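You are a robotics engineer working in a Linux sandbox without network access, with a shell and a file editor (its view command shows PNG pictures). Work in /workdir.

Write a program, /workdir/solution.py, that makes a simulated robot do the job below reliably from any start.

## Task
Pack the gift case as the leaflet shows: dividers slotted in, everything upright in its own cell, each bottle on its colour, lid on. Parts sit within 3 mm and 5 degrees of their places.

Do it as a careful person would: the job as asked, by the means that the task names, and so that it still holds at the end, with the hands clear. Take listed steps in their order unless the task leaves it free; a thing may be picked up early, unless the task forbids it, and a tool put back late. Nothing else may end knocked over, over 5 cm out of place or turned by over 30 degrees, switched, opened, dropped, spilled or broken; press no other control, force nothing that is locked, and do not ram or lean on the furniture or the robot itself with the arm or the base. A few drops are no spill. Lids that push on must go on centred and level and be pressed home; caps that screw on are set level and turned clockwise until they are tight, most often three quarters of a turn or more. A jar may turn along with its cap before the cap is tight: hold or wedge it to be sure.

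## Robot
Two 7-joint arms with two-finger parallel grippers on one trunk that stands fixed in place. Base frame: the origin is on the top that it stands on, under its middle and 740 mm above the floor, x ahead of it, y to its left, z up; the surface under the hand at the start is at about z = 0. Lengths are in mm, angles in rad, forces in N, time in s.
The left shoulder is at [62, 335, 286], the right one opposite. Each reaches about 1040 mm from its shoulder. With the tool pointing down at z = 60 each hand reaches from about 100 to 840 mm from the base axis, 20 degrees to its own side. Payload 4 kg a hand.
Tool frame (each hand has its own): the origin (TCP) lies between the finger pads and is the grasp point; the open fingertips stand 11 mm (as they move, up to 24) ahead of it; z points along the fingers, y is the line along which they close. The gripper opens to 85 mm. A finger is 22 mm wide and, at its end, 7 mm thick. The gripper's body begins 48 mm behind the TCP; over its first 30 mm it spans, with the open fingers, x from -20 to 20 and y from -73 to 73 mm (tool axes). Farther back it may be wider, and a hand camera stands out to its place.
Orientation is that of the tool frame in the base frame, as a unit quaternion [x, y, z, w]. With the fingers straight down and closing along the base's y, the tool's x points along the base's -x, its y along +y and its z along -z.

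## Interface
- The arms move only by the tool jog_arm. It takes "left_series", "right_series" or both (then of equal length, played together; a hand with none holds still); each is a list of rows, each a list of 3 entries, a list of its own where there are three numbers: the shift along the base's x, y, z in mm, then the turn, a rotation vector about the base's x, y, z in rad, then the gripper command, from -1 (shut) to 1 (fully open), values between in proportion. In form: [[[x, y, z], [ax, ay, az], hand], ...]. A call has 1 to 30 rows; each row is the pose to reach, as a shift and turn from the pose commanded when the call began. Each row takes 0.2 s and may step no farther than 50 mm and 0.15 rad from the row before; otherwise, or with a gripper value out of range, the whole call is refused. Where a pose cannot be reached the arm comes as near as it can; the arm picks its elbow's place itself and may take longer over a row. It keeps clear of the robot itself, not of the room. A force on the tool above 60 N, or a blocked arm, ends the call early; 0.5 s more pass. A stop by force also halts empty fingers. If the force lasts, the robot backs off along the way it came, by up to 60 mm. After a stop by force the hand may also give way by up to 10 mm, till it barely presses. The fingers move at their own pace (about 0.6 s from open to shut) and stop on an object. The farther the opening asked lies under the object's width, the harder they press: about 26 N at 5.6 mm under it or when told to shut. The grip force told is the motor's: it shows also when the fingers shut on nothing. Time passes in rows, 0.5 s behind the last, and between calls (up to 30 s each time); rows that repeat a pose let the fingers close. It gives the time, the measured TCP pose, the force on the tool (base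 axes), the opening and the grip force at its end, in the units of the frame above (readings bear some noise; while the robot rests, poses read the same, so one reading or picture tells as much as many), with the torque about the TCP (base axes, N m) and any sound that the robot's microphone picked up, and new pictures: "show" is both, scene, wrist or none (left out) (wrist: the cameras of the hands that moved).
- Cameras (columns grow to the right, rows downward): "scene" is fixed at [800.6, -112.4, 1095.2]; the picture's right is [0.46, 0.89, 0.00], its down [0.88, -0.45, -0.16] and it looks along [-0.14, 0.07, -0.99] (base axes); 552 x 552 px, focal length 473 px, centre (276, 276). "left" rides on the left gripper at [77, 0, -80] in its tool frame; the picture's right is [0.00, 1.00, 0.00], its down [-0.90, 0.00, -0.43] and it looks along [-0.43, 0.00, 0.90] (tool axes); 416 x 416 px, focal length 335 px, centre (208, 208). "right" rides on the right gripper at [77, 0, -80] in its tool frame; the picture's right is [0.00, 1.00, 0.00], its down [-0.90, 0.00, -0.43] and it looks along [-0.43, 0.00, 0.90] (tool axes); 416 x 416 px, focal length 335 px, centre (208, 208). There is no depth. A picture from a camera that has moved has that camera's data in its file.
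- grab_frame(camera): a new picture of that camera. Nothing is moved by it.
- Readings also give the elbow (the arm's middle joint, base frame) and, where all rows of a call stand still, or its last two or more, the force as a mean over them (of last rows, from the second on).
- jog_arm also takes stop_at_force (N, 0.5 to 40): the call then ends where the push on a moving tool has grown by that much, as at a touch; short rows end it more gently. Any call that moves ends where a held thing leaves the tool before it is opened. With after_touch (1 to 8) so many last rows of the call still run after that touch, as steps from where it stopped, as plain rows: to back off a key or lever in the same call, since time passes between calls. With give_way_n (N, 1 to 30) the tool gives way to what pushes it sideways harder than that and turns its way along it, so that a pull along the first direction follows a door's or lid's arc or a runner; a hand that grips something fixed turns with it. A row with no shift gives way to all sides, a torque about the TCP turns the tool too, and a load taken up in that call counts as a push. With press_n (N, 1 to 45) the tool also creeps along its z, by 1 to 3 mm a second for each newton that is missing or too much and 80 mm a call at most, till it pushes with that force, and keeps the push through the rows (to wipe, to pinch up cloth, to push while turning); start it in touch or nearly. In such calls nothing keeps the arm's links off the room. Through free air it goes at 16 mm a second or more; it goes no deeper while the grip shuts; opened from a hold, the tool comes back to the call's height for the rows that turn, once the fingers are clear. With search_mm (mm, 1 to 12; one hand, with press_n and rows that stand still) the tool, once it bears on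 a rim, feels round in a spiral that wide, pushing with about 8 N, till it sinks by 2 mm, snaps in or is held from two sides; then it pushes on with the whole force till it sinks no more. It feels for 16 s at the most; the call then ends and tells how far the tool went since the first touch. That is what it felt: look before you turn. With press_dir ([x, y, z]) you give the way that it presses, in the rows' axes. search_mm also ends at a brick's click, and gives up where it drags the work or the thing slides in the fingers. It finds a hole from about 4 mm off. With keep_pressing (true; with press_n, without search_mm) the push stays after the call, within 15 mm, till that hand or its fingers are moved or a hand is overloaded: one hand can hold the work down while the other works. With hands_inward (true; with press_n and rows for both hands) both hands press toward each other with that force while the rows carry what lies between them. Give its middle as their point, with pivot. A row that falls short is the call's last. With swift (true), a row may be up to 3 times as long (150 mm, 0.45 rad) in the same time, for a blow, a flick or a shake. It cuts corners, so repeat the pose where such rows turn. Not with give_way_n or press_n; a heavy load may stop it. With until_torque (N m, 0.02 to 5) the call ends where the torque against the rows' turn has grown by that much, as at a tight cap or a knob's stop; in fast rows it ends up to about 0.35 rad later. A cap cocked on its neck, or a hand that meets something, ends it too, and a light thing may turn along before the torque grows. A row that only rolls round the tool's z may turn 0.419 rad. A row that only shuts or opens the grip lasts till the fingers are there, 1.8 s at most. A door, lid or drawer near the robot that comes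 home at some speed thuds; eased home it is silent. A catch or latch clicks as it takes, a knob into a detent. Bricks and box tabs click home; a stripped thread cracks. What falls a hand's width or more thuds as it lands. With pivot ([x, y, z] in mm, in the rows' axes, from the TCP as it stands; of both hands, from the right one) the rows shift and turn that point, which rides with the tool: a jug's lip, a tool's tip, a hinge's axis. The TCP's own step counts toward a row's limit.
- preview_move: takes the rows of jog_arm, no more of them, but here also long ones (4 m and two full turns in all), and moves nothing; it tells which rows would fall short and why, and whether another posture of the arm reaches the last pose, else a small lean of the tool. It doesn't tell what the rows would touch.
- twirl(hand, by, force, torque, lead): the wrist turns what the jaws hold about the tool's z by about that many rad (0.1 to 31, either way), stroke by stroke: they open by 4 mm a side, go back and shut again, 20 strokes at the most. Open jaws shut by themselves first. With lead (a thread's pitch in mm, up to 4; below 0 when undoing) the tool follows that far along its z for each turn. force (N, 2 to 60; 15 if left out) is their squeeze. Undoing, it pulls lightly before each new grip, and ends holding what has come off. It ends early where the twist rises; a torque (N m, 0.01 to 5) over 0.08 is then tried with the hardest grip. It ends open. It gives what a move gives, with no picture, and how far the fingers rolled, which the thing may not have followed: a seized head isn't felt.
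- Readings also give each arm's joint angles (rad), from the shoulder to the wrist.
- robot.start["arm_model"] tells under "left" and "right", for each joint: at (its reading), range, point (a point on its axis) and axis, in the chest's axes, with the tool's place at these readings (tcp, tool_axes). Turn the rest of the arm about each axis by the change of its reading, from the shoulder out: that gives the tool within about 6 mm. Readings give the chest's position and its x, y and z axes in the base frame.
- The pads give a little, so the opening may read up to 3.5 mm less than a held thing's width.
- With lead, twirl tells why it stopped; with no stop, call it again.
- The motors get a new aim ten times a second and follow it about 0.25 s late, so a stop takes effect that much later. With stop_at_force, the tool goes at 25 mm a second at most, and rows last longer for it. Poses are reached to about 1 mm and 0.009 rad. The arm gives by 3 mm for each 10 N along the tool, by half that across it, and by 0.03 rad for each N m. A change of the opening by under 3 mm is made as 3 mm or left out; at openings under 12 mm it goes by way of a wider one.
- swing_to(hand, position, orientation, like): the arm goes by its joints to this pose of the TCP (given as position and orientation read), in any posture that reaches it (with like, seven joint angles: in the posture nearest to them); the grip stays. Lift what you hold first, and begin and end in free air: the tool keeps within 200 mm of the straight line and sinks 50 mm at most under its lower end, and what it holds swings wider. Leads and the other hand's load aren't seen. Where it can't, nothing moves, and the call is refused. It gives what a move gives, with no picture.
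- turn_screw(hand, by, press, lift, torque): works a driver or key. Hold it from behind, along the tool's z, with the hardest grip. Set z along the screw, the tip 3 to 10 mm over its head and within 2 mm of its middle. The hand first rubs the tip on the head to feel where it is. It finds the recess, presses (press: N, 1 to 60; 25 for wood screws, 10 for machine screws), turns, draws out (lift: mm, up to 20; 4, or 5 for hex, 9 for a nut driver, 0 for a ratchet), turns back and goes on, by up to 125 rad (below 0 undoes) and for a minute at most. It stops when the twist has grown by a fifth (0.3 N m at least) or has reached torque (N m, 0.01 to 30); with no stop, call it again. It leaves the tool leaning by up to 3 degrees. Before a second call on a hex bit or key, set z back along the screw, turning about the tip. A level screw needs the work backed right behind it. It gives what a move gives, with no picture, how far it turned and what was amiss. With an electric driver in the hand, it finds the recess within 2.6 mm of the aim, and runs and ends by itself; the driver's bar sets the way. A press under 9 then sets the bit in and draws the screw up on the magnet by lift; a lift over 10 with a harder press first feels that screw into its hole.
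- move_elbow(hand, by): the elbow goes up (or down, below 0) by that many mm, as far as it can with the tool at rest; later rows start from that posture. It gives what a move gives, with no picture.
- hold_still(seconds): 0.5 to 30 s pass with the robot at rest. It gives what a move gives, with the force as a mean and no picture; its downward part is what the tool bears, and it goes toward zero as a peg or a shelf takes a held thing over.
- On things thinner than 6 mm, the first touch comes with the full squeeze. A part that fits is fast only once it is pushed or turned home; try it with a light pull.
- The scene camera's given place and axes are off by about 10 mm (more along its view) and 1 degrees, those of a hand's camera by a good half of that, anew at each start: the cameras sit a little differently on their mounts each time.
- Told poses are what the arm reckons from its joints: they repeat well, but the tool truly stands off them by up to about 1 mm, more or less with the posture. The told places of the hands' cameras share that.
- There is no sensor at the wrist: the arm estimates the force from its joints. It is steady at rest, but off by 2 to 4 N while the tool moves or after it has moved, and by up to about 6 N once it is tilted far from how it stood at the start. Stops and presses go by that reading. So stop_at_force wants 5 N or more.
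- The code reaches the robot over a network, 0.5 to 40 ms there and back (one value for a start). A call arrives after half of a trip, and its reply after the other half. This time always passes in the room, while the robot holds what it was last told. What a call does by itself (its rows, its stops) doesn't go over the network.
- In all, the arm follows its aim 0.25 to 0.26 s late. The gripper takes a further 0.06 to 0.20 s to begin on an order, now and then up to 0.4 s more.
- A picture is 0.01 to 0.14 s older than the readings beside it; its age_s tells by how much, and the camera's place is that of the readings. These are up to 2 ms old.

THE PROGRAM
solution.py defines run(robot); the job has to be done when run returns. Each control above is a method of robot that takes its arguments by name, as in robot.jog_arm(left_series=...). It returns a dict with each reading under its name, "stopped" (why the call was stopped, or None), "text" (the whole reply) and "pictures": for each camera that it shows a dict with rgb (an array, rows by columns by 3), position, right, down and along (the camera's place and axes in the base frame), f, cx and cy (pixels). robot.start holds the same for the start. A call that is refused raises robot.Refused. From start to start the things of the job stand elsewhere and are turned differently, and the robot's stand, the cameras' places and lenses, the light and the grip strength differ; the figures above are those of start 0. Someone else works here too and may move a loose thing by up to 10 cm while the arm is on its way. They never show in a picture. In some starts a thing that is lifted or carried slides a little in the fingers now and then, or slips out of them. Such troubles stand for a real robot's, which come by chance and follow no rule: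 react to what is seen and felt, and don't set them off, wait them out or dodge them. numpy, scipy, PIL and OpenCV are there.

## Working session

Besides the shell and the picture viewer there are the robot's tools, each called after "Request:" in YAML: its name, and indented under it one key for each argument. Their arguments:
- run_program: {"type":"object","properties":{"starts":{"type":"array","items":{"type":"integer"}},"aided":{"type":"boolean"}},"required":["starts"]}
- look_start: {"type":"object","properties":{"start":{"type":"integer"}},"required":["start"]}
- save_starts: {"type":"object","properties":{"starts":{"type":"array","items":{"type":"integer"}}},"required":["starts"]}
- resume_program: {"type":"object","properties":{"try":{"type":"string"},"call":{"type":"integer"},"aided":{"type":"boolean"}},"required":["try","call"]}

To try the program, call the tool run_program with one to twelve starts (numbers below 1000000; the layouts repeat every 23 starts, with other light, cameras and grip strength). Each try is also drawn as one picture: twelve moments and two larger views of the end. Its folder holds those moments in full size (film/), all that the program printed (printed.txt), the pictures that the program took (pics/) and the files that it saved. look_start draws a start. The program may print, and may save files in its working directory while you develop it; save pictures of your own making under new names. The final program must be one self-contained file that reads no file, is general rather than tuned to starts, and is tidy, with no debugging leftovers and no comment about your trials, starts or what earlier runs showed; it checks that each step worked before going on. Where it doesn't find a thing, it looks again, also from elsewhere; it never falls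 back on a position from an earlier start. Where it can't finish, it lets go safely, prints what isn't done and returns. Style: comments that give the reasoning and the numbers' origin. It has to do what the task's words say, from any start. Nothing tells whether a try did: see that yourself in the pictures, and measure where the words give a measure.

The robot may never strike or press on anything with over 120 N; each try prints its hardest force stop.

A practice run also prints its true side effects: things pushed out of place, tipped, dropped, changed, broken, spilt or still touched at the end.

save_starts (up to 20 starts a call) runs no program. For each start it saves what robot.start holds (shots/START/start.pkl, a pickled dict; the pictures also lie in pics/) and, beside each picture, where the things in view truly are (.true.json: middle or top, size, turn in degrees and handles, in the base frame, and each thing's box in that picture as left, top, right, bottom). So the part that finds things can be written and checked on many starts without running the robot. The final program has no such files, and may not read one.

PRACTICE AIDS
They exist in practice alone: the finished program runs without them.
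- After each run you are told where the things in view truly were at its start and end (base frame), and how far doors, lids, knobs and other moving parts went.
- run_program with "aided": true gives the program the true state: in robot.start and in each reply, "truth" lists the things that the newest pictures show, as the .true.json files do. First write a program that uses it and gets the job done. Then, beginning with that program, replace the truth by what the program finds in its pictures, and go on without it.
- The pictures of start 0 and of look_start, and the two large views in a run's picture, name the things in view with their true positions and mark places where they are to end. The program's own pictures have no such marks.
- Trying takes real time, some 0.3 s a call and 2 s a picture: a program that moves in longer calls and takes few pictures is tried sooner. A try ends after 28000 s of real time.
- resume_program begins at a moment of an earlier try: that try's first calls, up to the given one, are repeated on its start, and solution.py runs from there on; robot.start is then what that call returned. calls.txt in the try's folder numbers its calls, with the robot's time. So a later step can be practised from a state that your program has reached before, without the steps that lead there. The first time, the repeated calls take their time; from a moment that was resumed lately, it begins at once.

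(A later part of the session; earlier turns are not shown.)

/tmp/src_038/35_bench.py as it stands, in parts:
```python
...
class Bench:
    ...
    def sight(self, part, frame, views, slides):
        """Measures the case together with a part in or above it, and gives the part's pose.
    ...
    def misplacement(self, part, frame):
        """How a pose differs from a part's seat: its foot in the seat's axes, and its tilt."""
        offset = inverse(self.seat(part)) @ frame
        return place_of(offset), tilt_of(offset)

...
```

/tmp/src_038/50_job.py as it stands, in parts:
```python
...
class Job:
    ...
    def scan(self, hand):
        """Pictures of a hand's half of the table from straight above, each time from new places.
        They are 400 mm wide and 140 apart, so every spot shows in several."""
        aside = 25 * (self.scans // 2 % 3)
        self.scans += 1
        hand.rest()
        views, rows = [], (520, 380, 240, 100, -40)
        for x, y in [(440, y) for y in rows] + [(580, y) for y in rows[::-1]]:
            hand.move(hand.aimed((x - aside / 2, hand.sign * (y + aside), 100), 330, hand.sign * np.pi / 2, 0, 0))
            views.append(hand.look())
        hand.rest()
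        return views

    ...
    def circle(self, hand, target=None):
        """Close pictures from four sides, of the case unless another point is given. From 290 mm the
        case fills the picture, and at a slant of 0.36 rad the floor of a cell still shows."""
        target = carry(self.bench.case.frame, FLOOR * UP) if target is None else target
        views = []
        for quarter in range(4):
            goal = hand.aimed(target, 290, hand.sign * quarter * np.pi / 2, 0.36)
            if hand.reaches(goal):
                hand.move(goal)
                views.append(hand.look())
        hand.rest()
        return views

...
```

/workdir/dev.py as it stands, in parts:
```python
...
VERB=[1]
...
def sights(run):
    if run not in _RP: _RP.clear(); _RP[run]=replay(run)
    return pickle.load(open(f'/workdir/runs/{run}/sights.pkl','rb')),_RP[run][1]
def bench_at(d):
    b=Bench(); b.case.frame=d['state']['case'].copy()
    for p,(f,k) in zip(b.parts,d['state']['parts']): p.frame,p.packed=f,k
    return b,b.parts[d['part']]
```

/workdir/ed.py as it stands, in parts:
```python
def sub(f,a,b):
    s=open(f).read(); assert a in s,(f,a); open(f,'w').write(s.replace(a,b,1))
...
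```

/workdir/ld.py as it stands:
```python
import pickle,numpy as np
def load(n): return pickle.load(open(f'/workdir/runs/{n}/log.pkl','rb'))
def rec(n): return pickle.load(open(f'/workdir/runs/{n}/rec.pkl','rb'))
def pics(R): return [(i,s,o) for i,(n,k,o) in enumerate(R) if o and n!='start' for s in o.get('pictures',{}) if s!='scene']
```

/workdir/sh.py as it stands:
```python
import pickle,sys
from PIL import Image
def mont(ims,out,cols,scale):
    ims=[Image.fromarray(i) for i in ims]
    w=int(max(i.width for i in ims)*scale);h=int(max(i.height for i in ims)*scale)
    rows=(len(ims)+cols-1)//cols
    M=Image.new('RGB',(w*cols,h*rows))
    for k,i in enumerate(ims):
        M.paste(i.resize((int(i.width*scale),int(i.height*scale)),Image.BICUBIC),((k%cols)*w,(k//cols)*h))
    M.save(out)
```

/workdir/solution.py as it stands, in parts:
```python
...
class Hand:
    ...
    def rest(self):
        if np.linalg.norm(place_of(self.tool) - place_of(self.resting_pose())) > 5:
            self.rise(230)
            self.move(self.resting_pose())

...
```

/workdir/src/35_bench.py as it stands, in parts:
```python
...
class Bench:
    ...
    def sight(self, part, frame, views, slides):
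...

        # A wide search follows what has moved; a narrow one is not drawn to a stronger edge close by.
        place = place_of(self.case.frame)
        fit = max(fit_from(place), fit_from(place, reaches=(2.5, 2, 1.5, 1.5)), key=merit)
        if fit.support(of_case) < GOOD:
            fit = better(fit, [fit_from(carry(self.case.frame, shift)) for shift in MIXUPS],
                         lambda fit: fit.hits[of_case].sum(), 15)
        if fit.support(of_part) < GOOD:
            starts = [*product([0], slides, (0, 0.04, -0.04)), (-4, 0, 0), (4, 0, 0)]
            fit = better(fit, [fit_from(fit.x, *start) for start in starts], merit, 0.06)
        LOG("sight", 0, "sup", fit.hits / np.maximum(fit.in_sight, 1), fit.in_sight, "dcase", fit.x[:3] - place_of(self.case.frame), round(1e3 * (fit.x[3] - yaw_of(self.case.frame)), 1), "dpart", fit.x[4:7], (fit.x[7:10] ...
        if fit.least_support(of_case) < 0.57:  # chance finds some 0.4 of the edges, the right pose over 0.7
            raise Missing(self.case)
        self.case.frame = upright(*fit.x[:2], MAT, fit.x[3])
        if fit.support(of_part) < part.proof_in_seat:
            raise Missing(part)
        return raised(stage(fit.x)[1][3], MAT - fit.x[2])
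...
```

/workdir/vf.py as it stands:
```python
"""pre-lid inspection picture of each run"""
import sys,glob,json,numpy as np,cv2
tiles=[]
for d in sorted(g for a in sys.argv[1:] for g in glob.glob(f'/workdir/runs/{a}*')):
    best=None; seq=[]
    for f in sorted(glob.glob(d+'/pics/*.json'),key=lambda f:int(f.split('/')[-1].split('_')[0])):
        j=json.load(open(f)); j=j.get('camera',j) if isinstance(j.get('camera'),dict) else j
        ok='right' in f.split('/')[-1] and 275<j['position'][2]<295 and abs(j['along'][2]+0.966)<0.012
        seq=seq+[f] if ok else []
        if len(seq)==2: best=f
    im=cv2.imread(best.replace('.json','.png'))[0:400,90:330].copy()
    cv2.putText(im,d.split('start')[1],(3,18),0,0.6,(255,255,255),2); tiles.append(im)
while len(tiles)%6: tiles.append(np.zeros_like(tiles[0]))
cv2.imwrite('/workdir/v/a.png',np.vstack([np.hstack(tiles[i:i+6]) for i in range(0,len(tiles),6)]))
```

View /workdir/v/a.png

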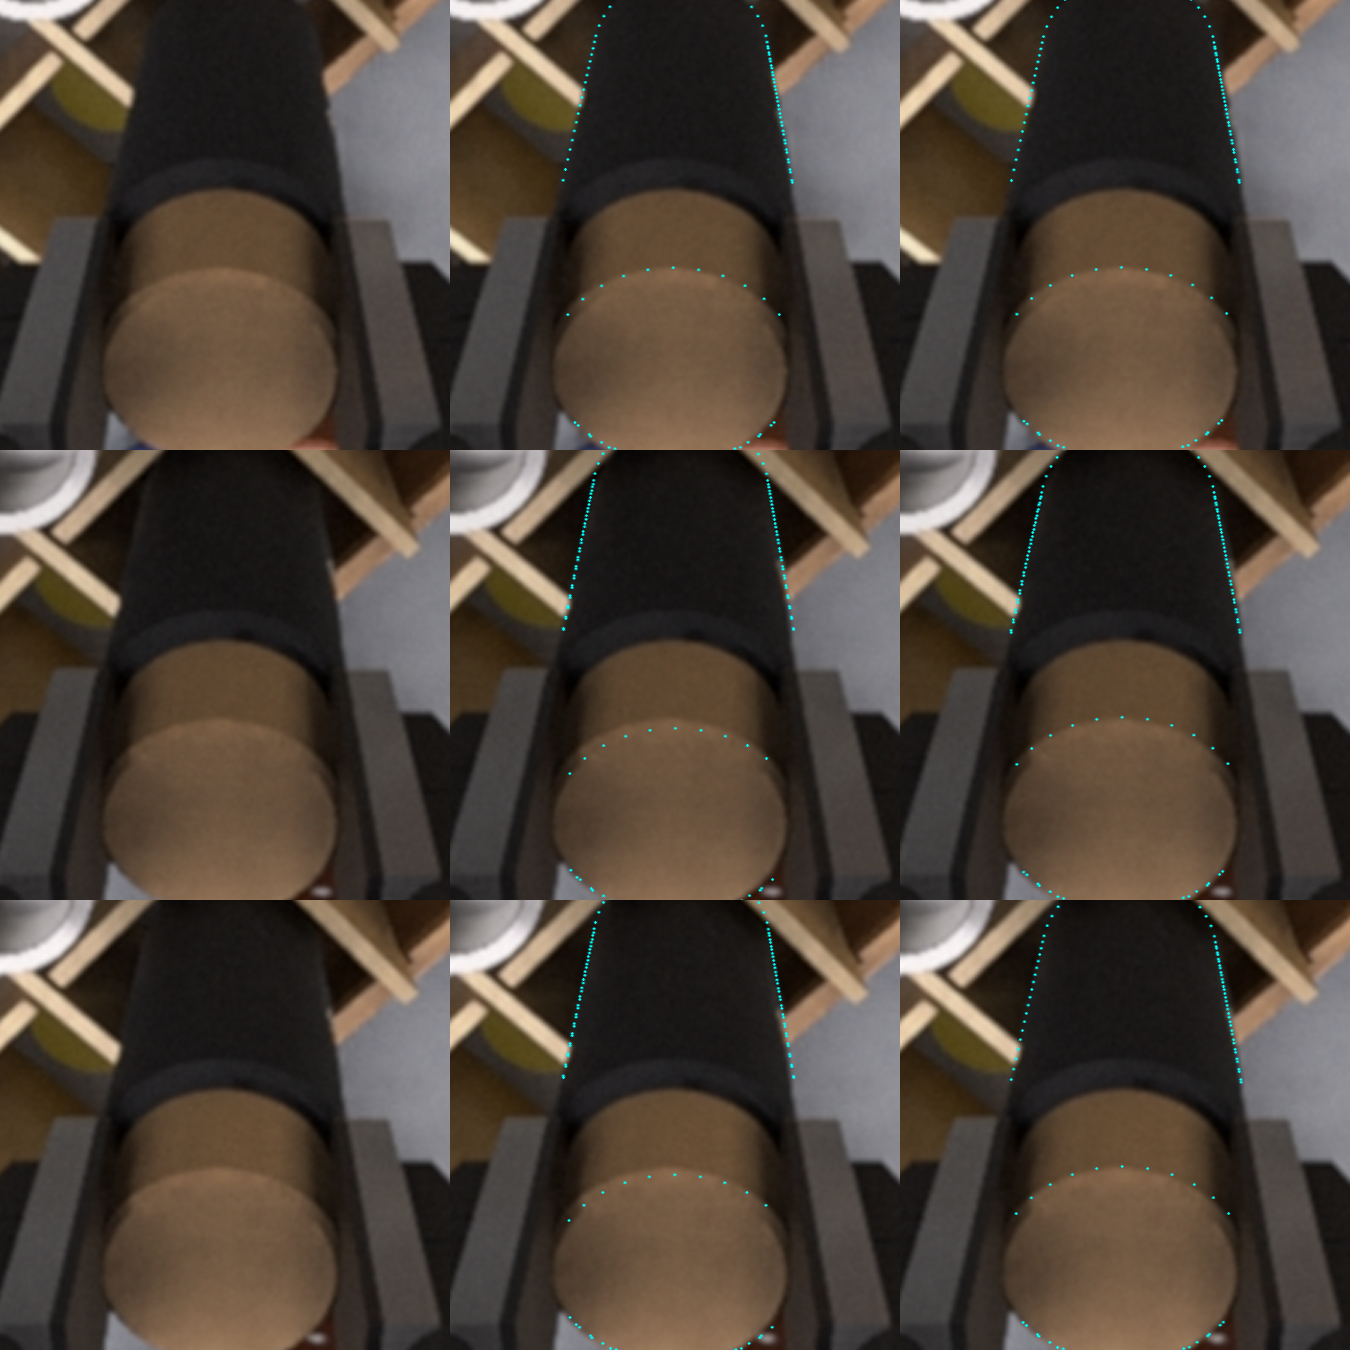

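```bash
cd /workdir && cat ed.py && python - <<'E'
from ed import *
sub(B,"starts = [*product([0], slides, (0, 0.04, -0.04)), (-4, 0, 0), (4, 0, 0)]","starts = [*product([0], slides, (0, part.swing, -part.swing)), (-4, 0, 0), (4, 0, 0)]")
E
cat > t61.py <<'E'
from dev import *
VERB.clear()
run=sys.argv[1]
S,V=sights(run)
for d in S:
    b,p=bench_at(d)
    if not isinstance(p,Item) or d['res'] is None: continue
    v=V[d['views'][0]]; v.tool=d['tool']
    r=b.sight(p,d['frame'],[v],(0,-4,-8))
    f,t=b.misplacement(p,r); b.case.frame=d['case']; f0,t0=b.misplacement(p,d['res'])
    print(d['name'],d['views'],'new',f,round(t*1e3),'old',f0,round(t0*1e3))
E
python t61.py 040_start144
```

```text
def sub(f,a,b):
    s=open(f).read(); assert a in s,(f,a); open(f,'w').write(s.replace(a,b,1))
def between(f,a,b,new):
    s=open(f).read(); i=s.index(a); j=s.index(b,i) if b else len(s); open(f,'w').write(s[:i]+new+s[j:])
P,V,B,Hd,J=['/workdir/src/'+n+'.py' for n in('25_parts','30_vision','35_bench','40_hand','50_job')]
measure [228] new [  0.86  -0.91 110.33] 8 old [  0.86  -0.89 110.38] 8
measure [234] new [-0.1  -0.34 62.2 ] 2 old [-0.1  -0.34 62.21] 2
measure [236] new [ 0.25 -0.47 38.17] 2 old [ 0.25 -0.47 38.17] 2
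recipe tube [306] new [ -0.3   -0.33 111.28] 0 old [ -0.26  -0.28 111.12] 1
recipe tube [308] new [-0.56 -0.4  62.45] 2 old [-0.55 -0.39 62.44] 2
recipe tube [310] new [-0.78 -1.05 38.62] 3 old [-2.56 -2.38 38.22] 38
recipe tube [312] new [-0.73 -0.46 64.52] 23 old [ 0.13  0.45 65.75] 10
recipe tube [315] new [ 0.15  0.84 62.3 ] 4 old [ 0.15  0.84 62.3 ] 4
recipe tube [317] new [-0.49  0.   38.48] 1 old [-2.36 -1.4  38.28] 36
recipe tube [319] new [-0.71 -0.05 64.66] 31 old [ 0.1   0.76 65.84] 4
recipe tube [327] new [ 0.38  0.59 62.05] 5 old [ 0.38  0.58 62.04] 5
recipe tube [329] new [-0.17 -1.29 38.21] 8 old [-1.14 -2.16 37.81] 35
recipe tube [331] new [-0.22 -0.71 65.19] 25 old [ 0.38 -0.09 66.31] 4
recipe tube [333] new [-0.58  0.25 61.74] 3 old [-0.55  0.26 61.78] 4
recipe tube [335] new [-1.96 -0.99 38.92] 10 old [-2.74 -1.77 38.35] 36
recipe tube [337] new [-1.02 -0.39 64.3 ] 32 old [-0.15  0.48 65.57] 6
recipe tube [339] new [ 0.35  1.19 62.69] 5 old [ 0.35  1.2  62.69] 5
recipe tube [341] new [-0.36  0.16 37.57] 4 old [-2.39 -1.38 37.63] 33
recipe tube [343] new [-0.72 -0.   64.34] 31 old [ 0.13  0.79 65.6 ] 6
recipe tube [347] new [ 0.03 -1.08 62.49] 5 old [ 0.04 -1.07 62.5 ] 5
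recipe tube [349] new [-1.22 -2.22 37.93] 6 old [-0.79 -1.95 37.88] 2
green bottle [363] new [  0.43   0.71 110.34] 12 old [  0.43   0.7  110.36] 12
green bottle [366] new [ 0.08 -0.56 61.64] 4 old [ 0.1  -0.59 61.69] 4
green bottle [368] new [-0.11 -0.39 38.01] 6 old [-0.11 -0.36 37.96] 5
yellow bottle [382] new [ -1.03  -0.51 111.31] 4 old [ -1.03  -0.51 111.31] 4
yellow bottle [384] new [ 0.43 -0.19 62.4 ] 5 old [ 0.33 -0.35 62.48] 4
yellow bottle [386] new [-0.78 -0.91 37.96] 7 old [-0.78 -0.91 38.  ] 7
orange bottle [402] new [ -0.06  -0.44 111.07] 7 old [ -0.07  -0.44 111.07] 7
orange bottle [410] new [ 0.16 -0.52 62.47] 3 old [ 0.17 -0.54 62.47] 3
orange bottle [412] new [ 0.13 -0.48 38.06] 6 old [ 0.13 -0.48 38.06] 6
red bottle [430] new [  0.63  -0.44 109.8 ] 5 old [  0.65  -0.47 109.85] 4
red bottle [432] new [-0.13 -0.95 63.07] 5 old [-0.13 -0.92 63.12] 5
red bottle [434] new [-0.51  0.34 62.06] 5 old [-0.5   0.36 62.09] 5
red bottle [436] new [-0.59 -0.17 38.83] 5 old [-0.55 -0.1  38.8 ] 5
blue bottle [451] new [  0.4    1.48 110.44] 8 old [  0.4    1.48 110.42] 7
blue bottle [459] new [-0.06 -0.1  61.4 ] 4 old [-0.08 -0.1  61.45] 5
blue bottle [461] new [ 0.02 -0.2  37.96] 5 old [ 0.02 -0.2  37.94] 5
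purple bottle [475] new [ -0.44   0.47 110.56] 8 old [ -0.42   0.46 110.6 ] 8
purple bottle [482] new [-0.31  0.2  62.09] 1 old [-0.32  0.17 62.02] 1
purple bottle [484] new [-0.18  0.72 37.8 ] 4 old [-0.18  0.7  37.78] 4
brown bottle [500] new [  0.15  -0.19 110.55] 10 old [  0.16  -0.19 110.62] 11
brown bottle [503] new [-0.39  0.09 61.31] 3 old [-0.3   0.09 61.41] 3
brown bottle [505] new [ 0.3   0.11 38.24] 5 old [ 0.29  0.11 38.23] 5
cream bottle [523] new [ -0.52  -1.86 112.42] 6 old [ -0.43  -0.64 112.03] 5
cream bottle [526] new [ 0.29  0.04 61.99] 5 old [ 0.3   0.04 61.95] 5
cream bottle [528] new [ 0.19 -0.06 38.06] 2 old [ 0.14 -0.09 38.14] 3
```

```bash
cd /workdir; cat e8.py; echo ------; cat src/40_hand.py; cat mk.py devwrap.py; sed -i 's/+0.966/+0.897/' vf.py; python - <<'E'
import re
s=open('/workdir/vf.py').read()
s=s.replace("    im=cv2.imread","    if best is None: print('none',d); continue\n    im=cv2.imread")
open('/workdir/vf.py','w').write(s)
E
python vf.py 038
```

```text
def run(robot):
    j=Job(robot); b=j.bench; rng=np.random.default_rng()
    for hand in j.hands: hand.unwind(); hand.set_opening(85)
    j.calibrate()
    take=j.take; dropped=set()
    def take2(hand,part,grip):
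        take(hand,part,grip)
        if isinstance(part,Divider) and part.name not in dropped:
            dropped.add(part.name); s=rng.choice((-1,1))
            a=(s*rng.uniform(1,3),rng.uniform(-1,1),-rng.uniform(20,55)); t=(0,-s*rng.uniform(.03,.2),0)
            LOG('DROP',part.name,a,t)
            hand.nudge(a,t,step=10); hand.set_opening(14)
            r=robot.grab_frame(camera='scene')
            raise Trouble('dropped for the test')
    j.take=take2
    try:
        for p in b.parts[:5]: j.pack(p)
        if b.lid.ground<MAT: j.pack(b.lid)
    except Trouble as t: print('FAILED',t)
    for h in j.hands: h.rest()
    print([p.name for p in b.parts if p.packed])
------

# ------------------------------------------------------------------------------------------
# The arms
# ------------------------------------------------------------------------------------------

POINTING_DOWN = pose(turn=np.diag([-1.0, 1.0, -1.0]))
CAMERA_TILT = 0.446    # between the line of sight and the fingers
WRIST_BACK = 310       # from the TCP to the wrist's centre, by the arm model
WRIST_REACH = 722      # from the shoulder to the wrist: 735 stretched out, less a margin
LOOK = 175.0           # the TCP's height for looking and for travel with empty fingers
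STANDOFF = 25.0        # from how far the fingers approach a fallen part along their own axis
HEADINGS = (-0.25, 5.0)  # the wrist joint's range as a yaw of the left hand; mirrored for the right


def tool_pose(place, yaw, lean=0.0):
    """The fingers pointing down. At yaw 0 the camera is on the robot's side and looks away from
    it; a positive lean tips the line of sight toward the vertical."""
    return upright(*place, yaw) @ pose(turn=(0, lean, 0)) @ POINTING_DOWN


@lru_cache
def gripper(width, opening):
    """Points all over the room that a hand takes up while it shuts on a width, in the tool frame:
    fingers 22 wide and 7 to 12.5 thick, knuckles, body and camera."""
    back, across, along = np.meshgrid(np.arange(0, 140, 4), np.linspace(0, 1, 6), np.linspace(-1, 1, 7))
    inner = np.interp(back, (68, 72), (width / 2, 0))
    finger = opening / 2 + np.array([7, 12.5, 12.5, 31, 31])
    outer = np.interp(back, (0, 6, 38, 45, 58, 94, 120), [*finger, 68, 45])
    half = np.c_[(along * np.interp(back, (38, 45, 94, 120), (11, 14, 20, 45))).ravel(),
                 (inner + across * (outer - inner)).ravel(), fingertip(width) - back.ravel()]
    camera = np.mgrid[55:101:5, -25:26:5, -105:-59:15].reshape(3, -1).T
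    return np.vstack([half, half * (1, -1, 1), camera])


def clear_of_leaflet(tool):
    """Whether camera and knuckles stay 25 mm in front of the leaflet, which stands at x = 330 at
    the most and leans back by 0.6 mm a mm."""
    x, _, z = carry(tool, [(100, 0, -80), (0, 75, -60), (0, -75, -60)]).T
    return (x > 330 - 0.6 * z + 25).all()


def pinched(held):
    """A pose in the tool frame, squared to the pads. They are flat and centre what they hold, so
    it can only slide and pivot between them."""
    y, z = np.array([0, np.sign(held[1, 1]), 0]), unit(held[:3, 2] * (1, 0, 1))
    return pose(place_of(held) * (1, 0, 1), np.c_[np.cross(y, z), y, z])


class Hand:
    """One arm. Moves are planned from the measured pose, so errors never add up."""

    def __init__(self, robot, side, readings):
        self.robot, self.side, self.readings = robot, side, readings
        self.sign = 1 if side == "left" else -1
        self.shoulder = np.array([62.0, self.sign * 335.0, 286.0])
        self.mount, self.offset = NOMINAL_MOUNT, np.zeros(3)  # the camera's and the arm's calibration
        self.opening = 85.0
        self.wide = None  # while it grips: the opening that it came with
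        self.held = None  # the pose of what it holds, in the tool frame

    def reading(self, name):
        return np.array(self.readings[f"{self.side}_{name}"], float)

    @property
    def tool(self):
        axes = Rotation.from_quat(self.reading("orientation")).as_matrix()
        return pose(self.reading("position") + self.offset, axes)

    @property
    def empty(self):
        """The fingers meet each other, or nothing: the motor idles at under 1 N."""
        return self.reading("width") < 1 or self.reading("grip_force") < 2

    def heading(self, frame):
        """A tool pose's yaw, unwrapped so that its cut lies in the wrist's dead angle."""
        quaternion = Rotation.from_matrix((frame @ POINTING_DOWN)[:3, :3]).as_quat()
        middle = self.sign * np.mean(HEADINGS)
        return middle + wrap(2 * np.arctan2(quaternion[2], quaternion[3]) - middle)

    def stretch(self, frame):
        return np.linalg.norm(carry(frame, (0, 0, -WRIST_BACK)) - self.shoulder)

    def reaches(self, *frames):
        return all(self.stretch(frame) <= WRIST_REACH
                   and HEADINGS[0] <= self.sign * self.heading(frame) <= HEADINGS[1] for frame in frames)

    def room(self, tool, points, obstacles):
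        """How near the hand's points come to any obstacle on the way down to a pose; below 0 also
        where it cannot get there, leans by over 1 rad, or does more than brush the mat."""
        above = backed(tool, STANDOFF)
        if (tilt_of(tool) < np.pi - 1 or carry(tool, points)[:, 2].min() < MAT - 2.5 or not clear_of_leaflet(tool)
                or not self.reaches(tool, above, raised(above, 125))):
            return -1.0
        path = np.vstack([carry(frame, points) for frame in (tool, above, raised(above, 25))])
        return clearance(path, [solid for solid in obstacles if solid.distance(place_of(tool)[None]) < 200])

    def aimed(self, target, distance, yaw, slant, row=0.1):
        """The tool pose whose camera looks at a point from `slant` off the vertical. The point
        lies `row` rad above the picture's centre, since the fingers fill the lower corners."""
        frame = tool_pose((0, 0, 0), yaw, CAMERA_TILT - slant - row)
        sight = np.array([np.cos(yaw) * np.sin(slant), np.sin(yaw) * np.sin(slant), -np.cos(slant)])
        frame[:3, 3] = target - distance * sight - place_of(frame @ self.mount)
        return frame

    def call(self, control, **arguments):
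        try:
            reply = getattr(self.robot, control)(**arguments)
        except self.robot.Refused as refusal:
            raise Trouble(f"the {self.side} arm refused a move: {refusal}") from refusal
        self.readings.update(reply)
        return reply

    def send(self, rows, **options):
        """Plays rows of (shift, turn) and gives the reply."""
        grip = self.opening / 42.5 - 1
        series = [[[float(v) for v in shift], [float(v) for v in turn], grip] for shift, turn in rows]
        reply = self.call("jog_arm", **{self.side + "_series": series}, **options)
        if self.held is not None and (self.empty or "left the tool" in (reply["stopped"] or "")):
            self.held = None
            raise Trouble("it slipped out of the fingers")
        return reply

    def move(self, goal, step=45.0):
        """Goes straight to a pose through free air, starting and ending gently."""
        start = self.tool
        yaws = np.array([self.heading(start), self.heading(goal)])
        tilts = np.array([turn_between(tool_pose((0, 0, 0), yaw), frame)
                          for yaw, frame in zip(yaws, (start, goal))])
        places = np.array([place_of(start), place_of(goal)])
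        angle = abs(yaws[1] - yaws[0]) + np.linalg.norm(tilts[1] - tilts[0])
        # A cosine ramp peaks at pi / 2 of its mean speed; a row may turn 0.15 rad at most.
        count = int(np.pi / 2 * max(np.linalg.norm(places[1] - places[0]) / step, angle / 0.14)) + 1
        path = []
        for share in (1 - np.cos(np.pi * np.arange(1, count + 1) / count)) / 2:
            mix = np.array([1 - share, share])
            path.append(pose(mix @ places, mix @ tilts) @ tool_pose((0, 0, 0), mix @ yaws))
        for first in range(0, count, 22):  # 22 rows stay under half a turn
            part = path[first:first + 22]
            reply = self.send([(place_of(f) - place_of(start), turn_between(start, f)) for f in part])
            if reply["stopped"]:
                raise Trouble(f"the {self.side} arm was stopped: {reply['stopped']}")
            start = part[-1]
        if np.linalg.norm(place_of(self.tool) - places[1]) > 12:
            raise Trouble(f"the {self.side} arm cannot reach {np.round(places[1])}")

    def nudge(self, shift, turn=(0, 0, 0), step=4.0, touch=None):
        """A slow move from the commanded pose; true if it ended at a push of `touch` newtons."""
        count = min(30, int(max(np.linalg.norm(shift) / step, np.linalg.norm(turn) / 0.05)) + 1)
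        rows = [(np.multiply(shift, k / count), np.multiply(turn, k / count)) for k in range(1, count + 1)]
        return bool(self.send(rows, **({"stop_at_force": touch} if touch else {}))["stopped"])

    def lower(self, goal, step=4.0, touch=6):
        """Goes slowly to a pose close by, feeling for obstacles; true if it met one."""
        return self.nudge(place_of(goal) - place_of(self.tool), step=step, touch=touch)

    def rise(self, height, step=25.0):
        if self.tool[2, 3] < height - 2:
            self.move(raised(self.tool, height - self.tool[2, 3]), step)

    def settle(self, held, goal, tolerance):
        """Brings a frame that rides with the tool to a goal, more finely than single moves can.

        The arm makes no step under about 1 mm or 0.009 rad, but reads its pose far better. So each
        correction is made by way of a small detour, until a reading is good.
        """
        for _ in range(6):
            now = self.tool @ held
            shift, turn = place_of(goal) - place_of(now), turn_between(now, goal)
            LOG("     settle", shift, turn * 1e3)
            turn[abs(turn) < (0.007, 0.007, 0.004)] = 0
            if not turn.any() and np.hypot(*shift[:2]) < tolerance and abs(shift[2]) < 1.5:
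                break
            shift -= np.cross(turn, place_of(now) - place_of(self.tool))
            shift[abs(shift) < (tolerance / 2, tolerance / 2, 0.7)] = 0
            # Under 1 mm, much of the error is the last move's chance, which the next won't repeat.
            shift -= np.clip(0.5 * shift, -0.3, 0.3)
            detour = shift - np.sign(shift) * (2, 2, 0) + UP, turn - 0.02 * np.sign(turn)
            self.send([detour, detour, (shift, turn)])

    def approach(self, held, goal, tolerance):
        """Lowers a frame that rides with the tool to a goal that should be free, and settles it there."""
        if self.lower(goal @ inverse(held)):
            raise Trouble(f"the {self.side} hand met something")
        self.settle(held, goal, tolerance)

    def set_opening(self, opening):
        self.opening, self.held, self.wide = float(opening), None, None
        self.send([((0, 0, 0), (0, 0, 0))] * 3)

    def grasp(self, part, width):
        """Shuts the fingers on a part. The width that they come to shows whether it is there.
        Grippers differ in strength, so they tighten by their least step until the hold is firm."""
        opening = self.opening
        for pinch in part.pinch + np.array([0, 3, 6]):
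            self.set_opening(max(width - pinch, 0))
            if self.reading("grip_force") > part.firm:
                break
        if self.empty or not -3.5 <= self.reading("width") - width <= 1.5:  # the pads give by 3.5 at most
            self.set_opening(opening)
            raise Missing(part)
        self.held, self.wide = inverse(self.tool) @ part.frame, opening

    def release(self):
        if self.wide:
            self.set_opening(self.wide)

    def let_go(self):
        """Sets what it still holds on whatever is under it, and withdraws."""
        if self.held is not None:
            with suppress(Trouble):
                self.lower(raised(self.tool, MAT - self.tool[2, 3]))
        self.release()
        self.nudge(-30 * self.tool[:3, 2], step=10)
        self.rise(LOOK)

    def look(self):
        """A picture is up to 0.14 s older than the readings, so it is taken after a pause."""
        return View(self, self.send([((0, 0, 0), (0, 0, 0))], show="wrist"))

    def resting_pose(self):
        """Out of the other arm's way, and well above the leaflet (275 mm high)."""
        return tool_pose((450, self.sign * 430, 340), self.sign * np.pi / 2)

    def rest(self):
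        if np.linalg.norm(place_of(self.tool) - place_of(self.resting_pose())) > 5:
            self.rise(230)
            self.move(self.resting_pose())

    def unwind(self):
        """Swings to the resting pose in the elbow-up posture that HEADINGS holds for."""
        goal = self.resting_pose()
        posture = (-0.6, 0.45, -0.7, 1.4, 0.3, 1.5, 1.4)  # both arms read alike in mirrored postures
        swing = dict(hand=self.side, position=place_of(goal).tolist(), like=list(posture),
                     orientation=Rotation.from_matrix(goal[:3, :3]).as_quat().tolist())
        try:
            self.call("swing_to", **swing)
        except Trouble:  # from nearer by, the swing is shorter
            self.move(pose(place_of(goal), self.tool[:3, :3]))
            self.call("swing_to", **swing)
import glob,sys
src=''.join(open(f).read() for f in sorted(glob.glob('/workdir/src/*.py')))
if len(sys.argv)==1: src=''.join(l for l in src.splitlines(True) if 'LOG(' not in l)
for f in sys.argv[1:]: src+='\n'+open(f).read()
open('/workdir/solution.py','w').write(src.rstrip()+'\n')

# ---------------- development wrapper ----------------
import pickle as _pk, time as _tm, traceback as _tb
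np.set_printoptions(precision=2,suppress=True,linewidth=220)
_LOGF=open('log.txt','w'); _REC=[]
def LOG(*a): print(*a,file=_LOGF,flush=True)
class _Rec:
    def __init__(s,r): s._r=r; s.start=r.start; s.Refused=r.Refused; s.n=0; _REC.append(('start',{},dict(r.start)))
    def __getattr__(s,name):
        f=getattr(s._r,name)
        def g(**kw):
            s.n+=1
            try: o=f(**kw)
            except Exception as e: LOG('#%d'%s.n,name,'REFUSED',e); _REC.append((name,kw,None)); raise
            _REC.append((name,kw,{k:v for k,v in o.items() if k!='text'}))
            side=kw.get('hand') or ('left' if 'left_series' in kw else 'right')
            extra=[k+':'+str(o[k])[:60] for k in o if 'reach' in k or 'sound' in k or 'short' in k or 'heard' in k]
            if side+'_position' in o: LOG('  #%d'%s.n,name[:3],side[0],o['t'],len(kw.get(side+'_series',[])),o[side+'_position'],'F',o[side+'_force'],'w',o[side+'_width'],{k:v for k,v in kw.items() if k in('stop_at_force','show','press_n')} or '',(o['stopped'] or '')[:90],*extra)
            return o
        return g
_run=run
def run(robot):
    try: _run(_Rec(robot))
    except Exception: LOG(_tb.format_exc()); raise
    finally: _pk.dump(_REC,open('rec.pkl','wb'))
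```

View /workdir/v/a.png

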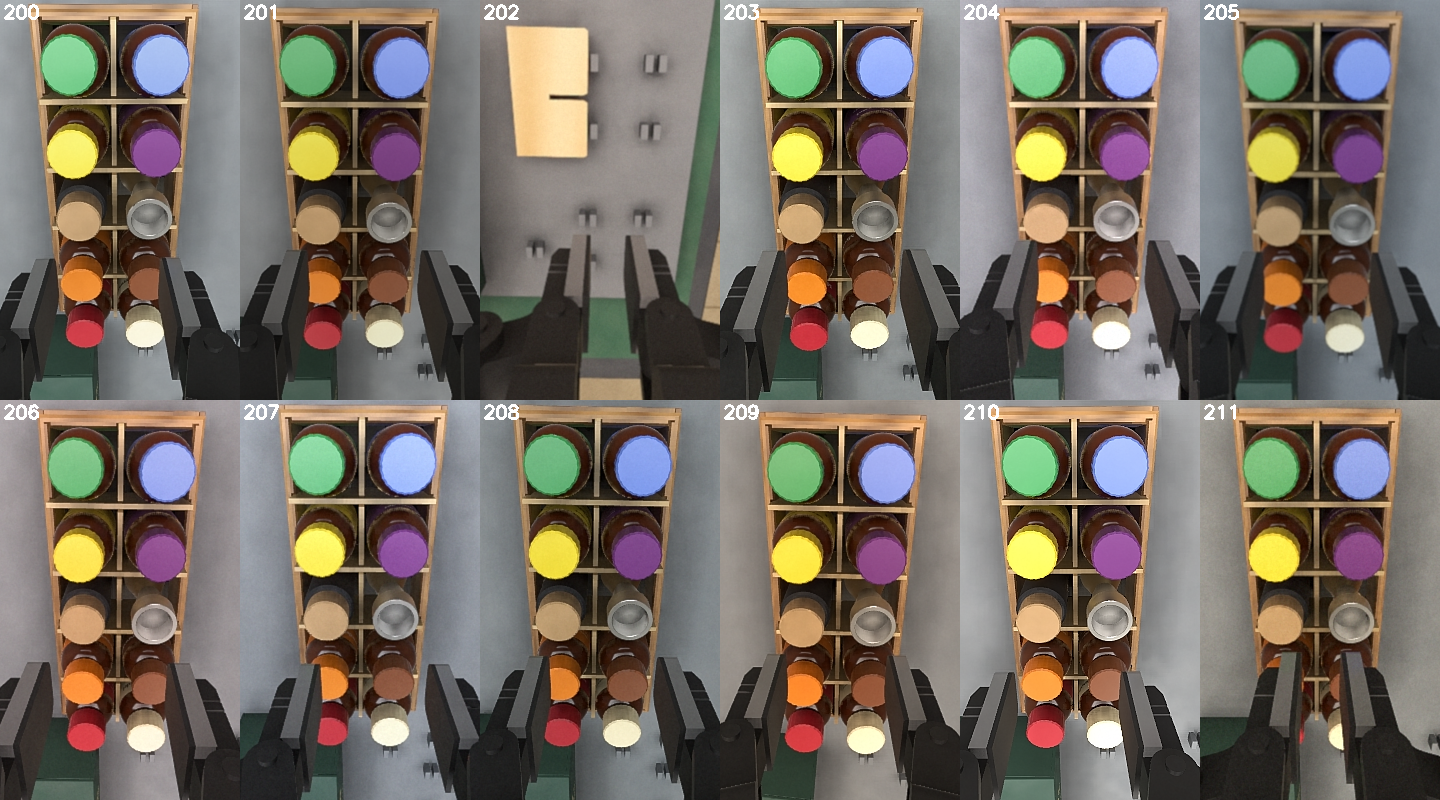

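```bash
cd /workdir && python - <<'E'
from ed import *
sub(J,"""        hand.rest()
        views, rows = [], (520, 380, 240, 100, -40)""","""        hand.rest()
        hand.opening = 85  # open fingers hide the least
        views, rows = [], (520, 380, 240, 100, -40)""")
sub(J,"""        views = []
        for quarter in range(4):""","""        views, hand.opening = [], 85
        for quarter in range(4):""")
E
grep -n "circle(self\|circle(hand\|self.scan(" src/50_job.py; python mk.py e8.py devwrap.py; python -m py_compile solution.py
```

```text
61:            views = self.scan(self.left) + self.scan(self.right)
63:            cases = [self.bench.calibrate(hand, self.circle(hand), [view for view in views if view.hand is hand])
74:    def circle(self, hand, target=None):
91:        views = self.scan(self.left) + self.scan(self.right)
103:            views = views[len(views) // 2:] + self.circle(self.right, bench.rack)
108:        views = self.scan(hand)
114:        views = self.circle(self.right)
117:            views = self.circle(self.right)
326:                self.bench.check_seat(part, self.circle(hand))
```

Request:
run_program:
  starts: [4,7,9,12]

```text
start 4: the program ran to its end; ended at 2044 s after 872 calls; force stops 0; side effects: none; picture: runs/041_start4/film.png
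truly, at the start (base frame, mm): long divider middle [560.0, -270.0, 36.0], turned 90.0 degrees; short divider middle [660.0, -335.0, 36.0], turned 90.0 degrees; short divider middle [660.0, -205.0, 36.0], turned 90.0 degrees; short divider middle [610.0, -335.0, 36.0], turned 90.0 degrees; short divider middle [610.0, -205.0, 36.0], turned 90.0 degrees; cherry gift bottle middle [545.0, 270.0, 55.0], turned 100.0 degrees; ginger gift bottle middle [628.0, 103.0, 55.0], turned 42.0 degrees; lemon gift bottle middle [403.0, 351.0, 55.0], turned 160.0 degrees; mint gift bottle middle [696.0, 429.0, 55.0], turned 19.0 degrees; vanilla gift bottle middle [493.0, 330.0, 55.0], turned 75.0 degrees; cinnamon gift bottle middle [656.0, 235.0, 55.0], turned -125.0 degrees; elderberry gift bottle middle [569.0, 327.0, 55.0], turned -175.0 degrees; lavender gift bottle middle [386.0, 52.0, 55.0], turned -147.0 degrees; recipe tube middle [611.0, 435.0, 53.0], turned -112.0 degrees; bar measure middle [636.0, 308.0, 51.0], turned -33.0 degrees; gift case lid middle [450.0, -270.0, 56.0], turned 90.0 degrees
truly, at the end (base frame, mm): long divider middle [525.0, 20.0, 42.0], turned -90.0 degrees; short divider middle [734.0, -337.0, 2.0], turned 89.0 degrees; short divider middle [525.0, -48.0, 42.0], turned 0.0 degrees; short divider middle [525.0, 42.0, 42.0], turned 0.0 degrees; short divider middle [525.0, -3.0, 42.0], turned 0.0 degrees; cherry gift bottle middle [545.0, 270.0, 55.0], turned 100.0 degrees; ginger gift bottle middle [628.0, 103.0, 55.0], turned 42.0 degrees; lemon gift bottle middle [403.0, 351.0, 55.0], turned 160.0 degrees; mint gift bottle middle [696.0, 429.0, 55.0], turned 19.0 degrees; vanilla gift bottle middle [493.0, 330.0, 55.0], turned 75.0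 degrees; cinnamon gift bottle middle [656.0, 235.0, 55.0], turned -125.0 degrees; elderberry gift bottle middle [569.0, 327.0, 55.0], turned -175.0 degrees; lavender gift bottle middle [386.0, 52.0, 55.0], turned -147.0 degrees; recipe tube middle [611.0, 435.0, 53.0], turned -112.0 degrees; bar measure middle [636.0, 308.0, 51.0], turned -33.0 degrees; gift case lid middle [450.0, -270.0, 56.0], turned 90.0 degrees
Starting over with the long divider: dropped for the test.
Starting over with the short divider 1: dropped for the test.
Starting over with the short divider 4: the short divider 4 is not where it was last seen.
Starting over with the short divider 4: the short divider 4 is not where it was last seen.
Starting over with the short divider 4: the short divider 4 is not where it was last seen.
Starting over with the short divider 4: the short divider 4 is not where it was last seen.
Starting over with the short divider 4: the short divider 4 is not where it was last seen.
Starting over with the short divider 4: the short divider 4 is not where it was last seen.
Starting over with the short divider 4: the short divider 4 is not where it was last seen.
FAILED the short divider 4 could not be packed
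['long divider', 'short divider 1', 'short divider 2', 'short divider 3']

start 7: the program ran to its end; ended at 1287 s after 553 calls; force stops 0; side effects: none; picture: runs/041_start7/film.png
truly, at the start (base frame, mm): long divider middle [560.0, -220.0, 36.0], turned 90.0 degrees; short divider middle [660.0, -285.0, 36.0], turned 90.0 degrees; short divider middle [660.0, -155.0, 36.0], turned 90.0 degrees; short divider middle [610.0, -285.0, 36.0], turned 90.0 degrees; short divider middle [610.0, -155.0, 36.0], turned 90.0 degrees; cherry gift bottle middle [545.0, 320.0, 55.0], turned 100.0 degrees; ginger gift bottle middle [671.0, 53.0, 55.0], turned 120.0 degrees; lemon gift bottle middle [452.0, 362.0, 55.0], turned 71.0 degrees; mint gift bottle middle [474.0, 457.0, 55.0], turned 68.0 degrees; vanilla gift bottle middle [557.0, 401.0, 55.0], turned -102.0 degrees; cinnamon gift bottle middle [478.0, 296.0, 55.0], turned 17.0 degrees; elderberry gift bottle middle [696.0, 413.0, 55.0], turned -5.0 degrees; lavender gift bottle middle [652.0, 159.0, 55.0], turned -37.0 degrees; recipe tube middle [545.0, 460.0, 53.0], turned 90.0 degrees; bar measure middle [635.0, 390.0, 51.0], turned 90.0 degrees; gift case lid middle [420.0, -262.0, 56.0], turned -93.0 degrees
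truly, at the end (base frame, mm): long divider middle [525.0, 70.0, 42.0], turned -90.0 degrees; short divider middle [525.0, 47.0, 42.0], turned 0.0 degrees; short divider middle [525.0, 138.0, 42.0], turned 0.0 degrees; short divider middle [525.0, 93.0, 42.0], turned 0.0 degrees; short divider middle [525.0, 3.0, 42.0], turned 0.0 degrees; cherry gift bottle middle [545.0, 320.0, 55.0], turned 100.0 degrees; ginger gift bottle middle [671.0, 53.0, 55.0], turned 120.0 degrees; lemon gift bottle middle [452.0, 362.0, 55.0], turned 71.0 degrees; mint gift bottle middle [474.0, 457.0, 55.0], turned 68.0 degrees; vanilla gift bottle middle [557.0, 401.0, 55.0], turned -102.0 degrees; cinnamon gift bottle middle [478.0, 296.0, 55.0], turned 17.0 degrees; elderberry gift bottle middle [696.0, 413.0, 55.0], turned -5.0 degrees; lavender gift bottle middle [652.0, 159.0, 55.0], turned -37.0 degrees; recipe tube middle [545.0, 460.0, 53.0], turned 90.0 degrees; bar measure middle [635.0, 390.0, 51.0], turned 90.0 degrees; gift case lid middle [420.0, -262.0, 56.0], turned -93.0 degrees
truly, parts that move: stapler arm turns from 0 (shut) to 9 (open) degrees: -0 at the start, -0 to -0 on the way, -0 at the end
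Starting over with the long divider: dropped for the test.
Starting over with the short divider 1: dropped for the test.
['long divider', 'short divider 1', 'short divider 2', 'short divider 3', 'short divider 4']

start 9: the program ran to its end; ended at 1866 s after 789 calls; force stops 0; side effects: none; picture: runs/041_start9/film.png
truly, at the start (base frame, mm): long divider middle [510.0, -320.0, 36.0], turned 90.0 degrees; short divider middle [610.0, -385.0, 36.0], turned 90.0 degrees; short divider middle [610.0, -255.0, 36.0], turned 90.0 degrees; short divider middle [560.0, -385.0, 36.0], turned 90.0 degrees; short divider middle [560.0, -255.0, 36.0], turned 90.0 degrees; cherry gift bottle middle [646.0, 289.0, 55.0], turned -139.0 degrees; ginger gift bottle middle [633.0, -1.0, 55.0], turned -159.0 degrees; lemon gift bottle middle [345.0, 244.0, 55.0], turned -158.0 degrees; mint gift bottle middle [602.0, 362.0, 55.0], turned 157.0 degrees; vanilla gift bottle middle [495.0, 290.0, 55.0], turned 111.0 degrees; cinnamon gift bottle middle [347.0, 174.0, 55.0], turned -72.0 degrees; elderberry gift bottle middle [565.0, 293.0, 55.0], turned -155.0 degrees; lavender gift bottle middle [340.0, -59.0, 55.0], turned -108.0 degrees; recipe tube middle [451.0, 374.0, 53.0], turned -179.0 degrees; bar measure middle [428.0, 299.0, 51.0], turned 69.0 degrees; gift case lid middle [400.0, -320.0, 56.0], turned 90.0 degrees
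truly, at the end (base frame, mm): cherry gift bottle middle [646.0, 289.0, 55.0], turned -139.0 degrees; ginger gift bottle middle [633.0, -1.0, 55.0], turned -159.0 degrees; lemon gift bottle middle [345.0, 244.0, 55.0], turned -158.0 degrees; mint gift bottle middle [602.0, 362.0, 55.0], turned 157.0 degrees; vanilla gift bottle middle [495.0, 290.0, 55.0], turned 111.0 degrees; cinnamon gift bottle middle [347.0, 174.0, 55.0], turned -72.0 degrees; elderberry gift bottle middle [565.0, 293.0, 55.0], turned -155.0 degrees; lavender gift bottle middle [340.0, -59.0, 55.0], turned -108.0 degrees; recipe tube middle [451.0, 374.0, 53.0], turned -179.0 degrees; bar measure middle [428.0, 299.0, 51.0], turned 69.0 degrees; gift case lid middle [476.0, -30.0, 84.0], turned 90.0 degrees; tape dispenser middle [500.0, 600.0, 196.0], turned -90.0 degrees; stapler arm middle [290.0, 608.0, 201.0], turned to -0.0 degrees (shut 0.0, open 9.0); stapler middle [290.0, 610.0, 176.0], turned -100.0 degrees; cheesecloth middle [220.0, -459.0, 28.0], its own corners [[236.0, -440.0, 9.0], [277.0, -351.0, 5.0], [244.0, -523.0, 30.0], [180.0, -607.0, 1.0]], 21% lying open
truly, parts that move: stapler arm turns from 0 (shut) to 9 (open) degrees: -0 at the start, -0 to -0 on the way, -0 at the end
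Starting over with the long divider: dropped for the test.
Starting over with the short divider 1: dropped for the test.
Starting over with the short divider 4: the short divider 4 is not where it was last seen.
Starting over with the short divider 4: the short divider 4 is not where it was last seen.
['long divider', 'short divider 1', 'short divider 2', 'short divider 3', 'short divider 4', 'lid']

start 12: the program ran to its end; ended at 981 s after 445 calls; force stops 0; side effects: none; picture: runs/041_start12/film.png
truly, at the start (base frame, mm): long divider middle [560.0, -270.0, 36.0], turned 90.0 degrees; short divider middle [660.0, -335.0, 36.0], turned 90.0 degrees; short divider middle [660.0, -205.0, 36.0], turned 90.0 degrees; short divider middle [610.0, -335.0, 36.0], turned 90.0 degrees; short divider middle [610.0, -205.0, 36.0], turned 90.0 degrees; cherry gift bottle middle [545.0, 270.0, 55.0], turned 100.0 degrees; ginger gift bottle middle [391.0, 90.0, 55.0], turned 173.0 degrees; lemon gift bottle middle [418.0, -46.0, 55.0], turned 70.0 degrees; mint gift bottle middle [678.0, 415.0, 55.0], turned 38.0 degrees; vanilla gift bottle middle [485.0, 360.0, 55.0], turned 89.0 degrees; cinnamon gift bottle middle [382.0, 181.0, 55.0], turned 101.0 degrees; elderberry gift bottle middle [572.0, 335.0, 55.0], turned -109.0 degrees; lavender gift bottle middle [657.0, 19.0, 55.0], turned -132.0 degrees; recipe tube middle [556.0, 428.0, 53.0], turned -168.0 degrees; bar measure middle [484.0, 296.0, 51.0], turned -1.0 degrees; gift case lid middle [450.0, -270.0, 56.0], turned 90.0 degrees
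truly, at the end (base frame, mm): long divider middle [592.0, -269.0, 31.0], turned 90.0 degrees; short divider middle [660.0, -335.0, 36.0], turned 90.0 degrees; short divider middle [660.0, -205.0, 36.0], turned 90.0 degrees; short divider middle [611.0, -335.0, 36.0], turned 90.0 degrees; short divider middle [611.0, -205.0, 36.0], turned 90.0 degrees; cherry gift bottle middle [545.0, 270.0, 55.0], turned 100.0 degrees; ginger gift bottle middle [391.0, 90.0, 55.0], turned 173.0 degrees; lemon gift bottle middle [418.0, -46.0, 55.0], turned 70.0 degrees; mint gift bottle middle [678.0, 415.0, 55.0], turned 38.0 degrees; vanilla gift bottle middle [485.0, 360.0, 55.0], turned 89.0 degrees; cinnamon gift bottle middle [382.0, 181.0, 55.0], turned 101.0 degrees; elderberry gift bottle middle [572.0, 335.0, 55.0], turned -109.0 degrees; lavender gift bottle middle [657.0, 19.0, 55.0], turned -132.0 degrees; recipe tube middle [556.0, 428.0, 53.0], turned -168.0 degrees; bar measure middle [484.0, 296.0, 51.0], turned -1.0 degrees; gift case lid middle [551.0, -482.0, 48.0], turned 0.0 degrees
Starting over with the long divider: dropped for the test.
Starting over with the long divider: there is no way at the long divider.
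Starting over with the long divider: there is no way at the long divider.
Starting over with the long divider: there is no way at the long divider.
Starting over with the long divider: there is no way at the long divider.
Starting over with the long divider: there is no way at the long divider.
FAILED the long divider could not be packed
[]
```

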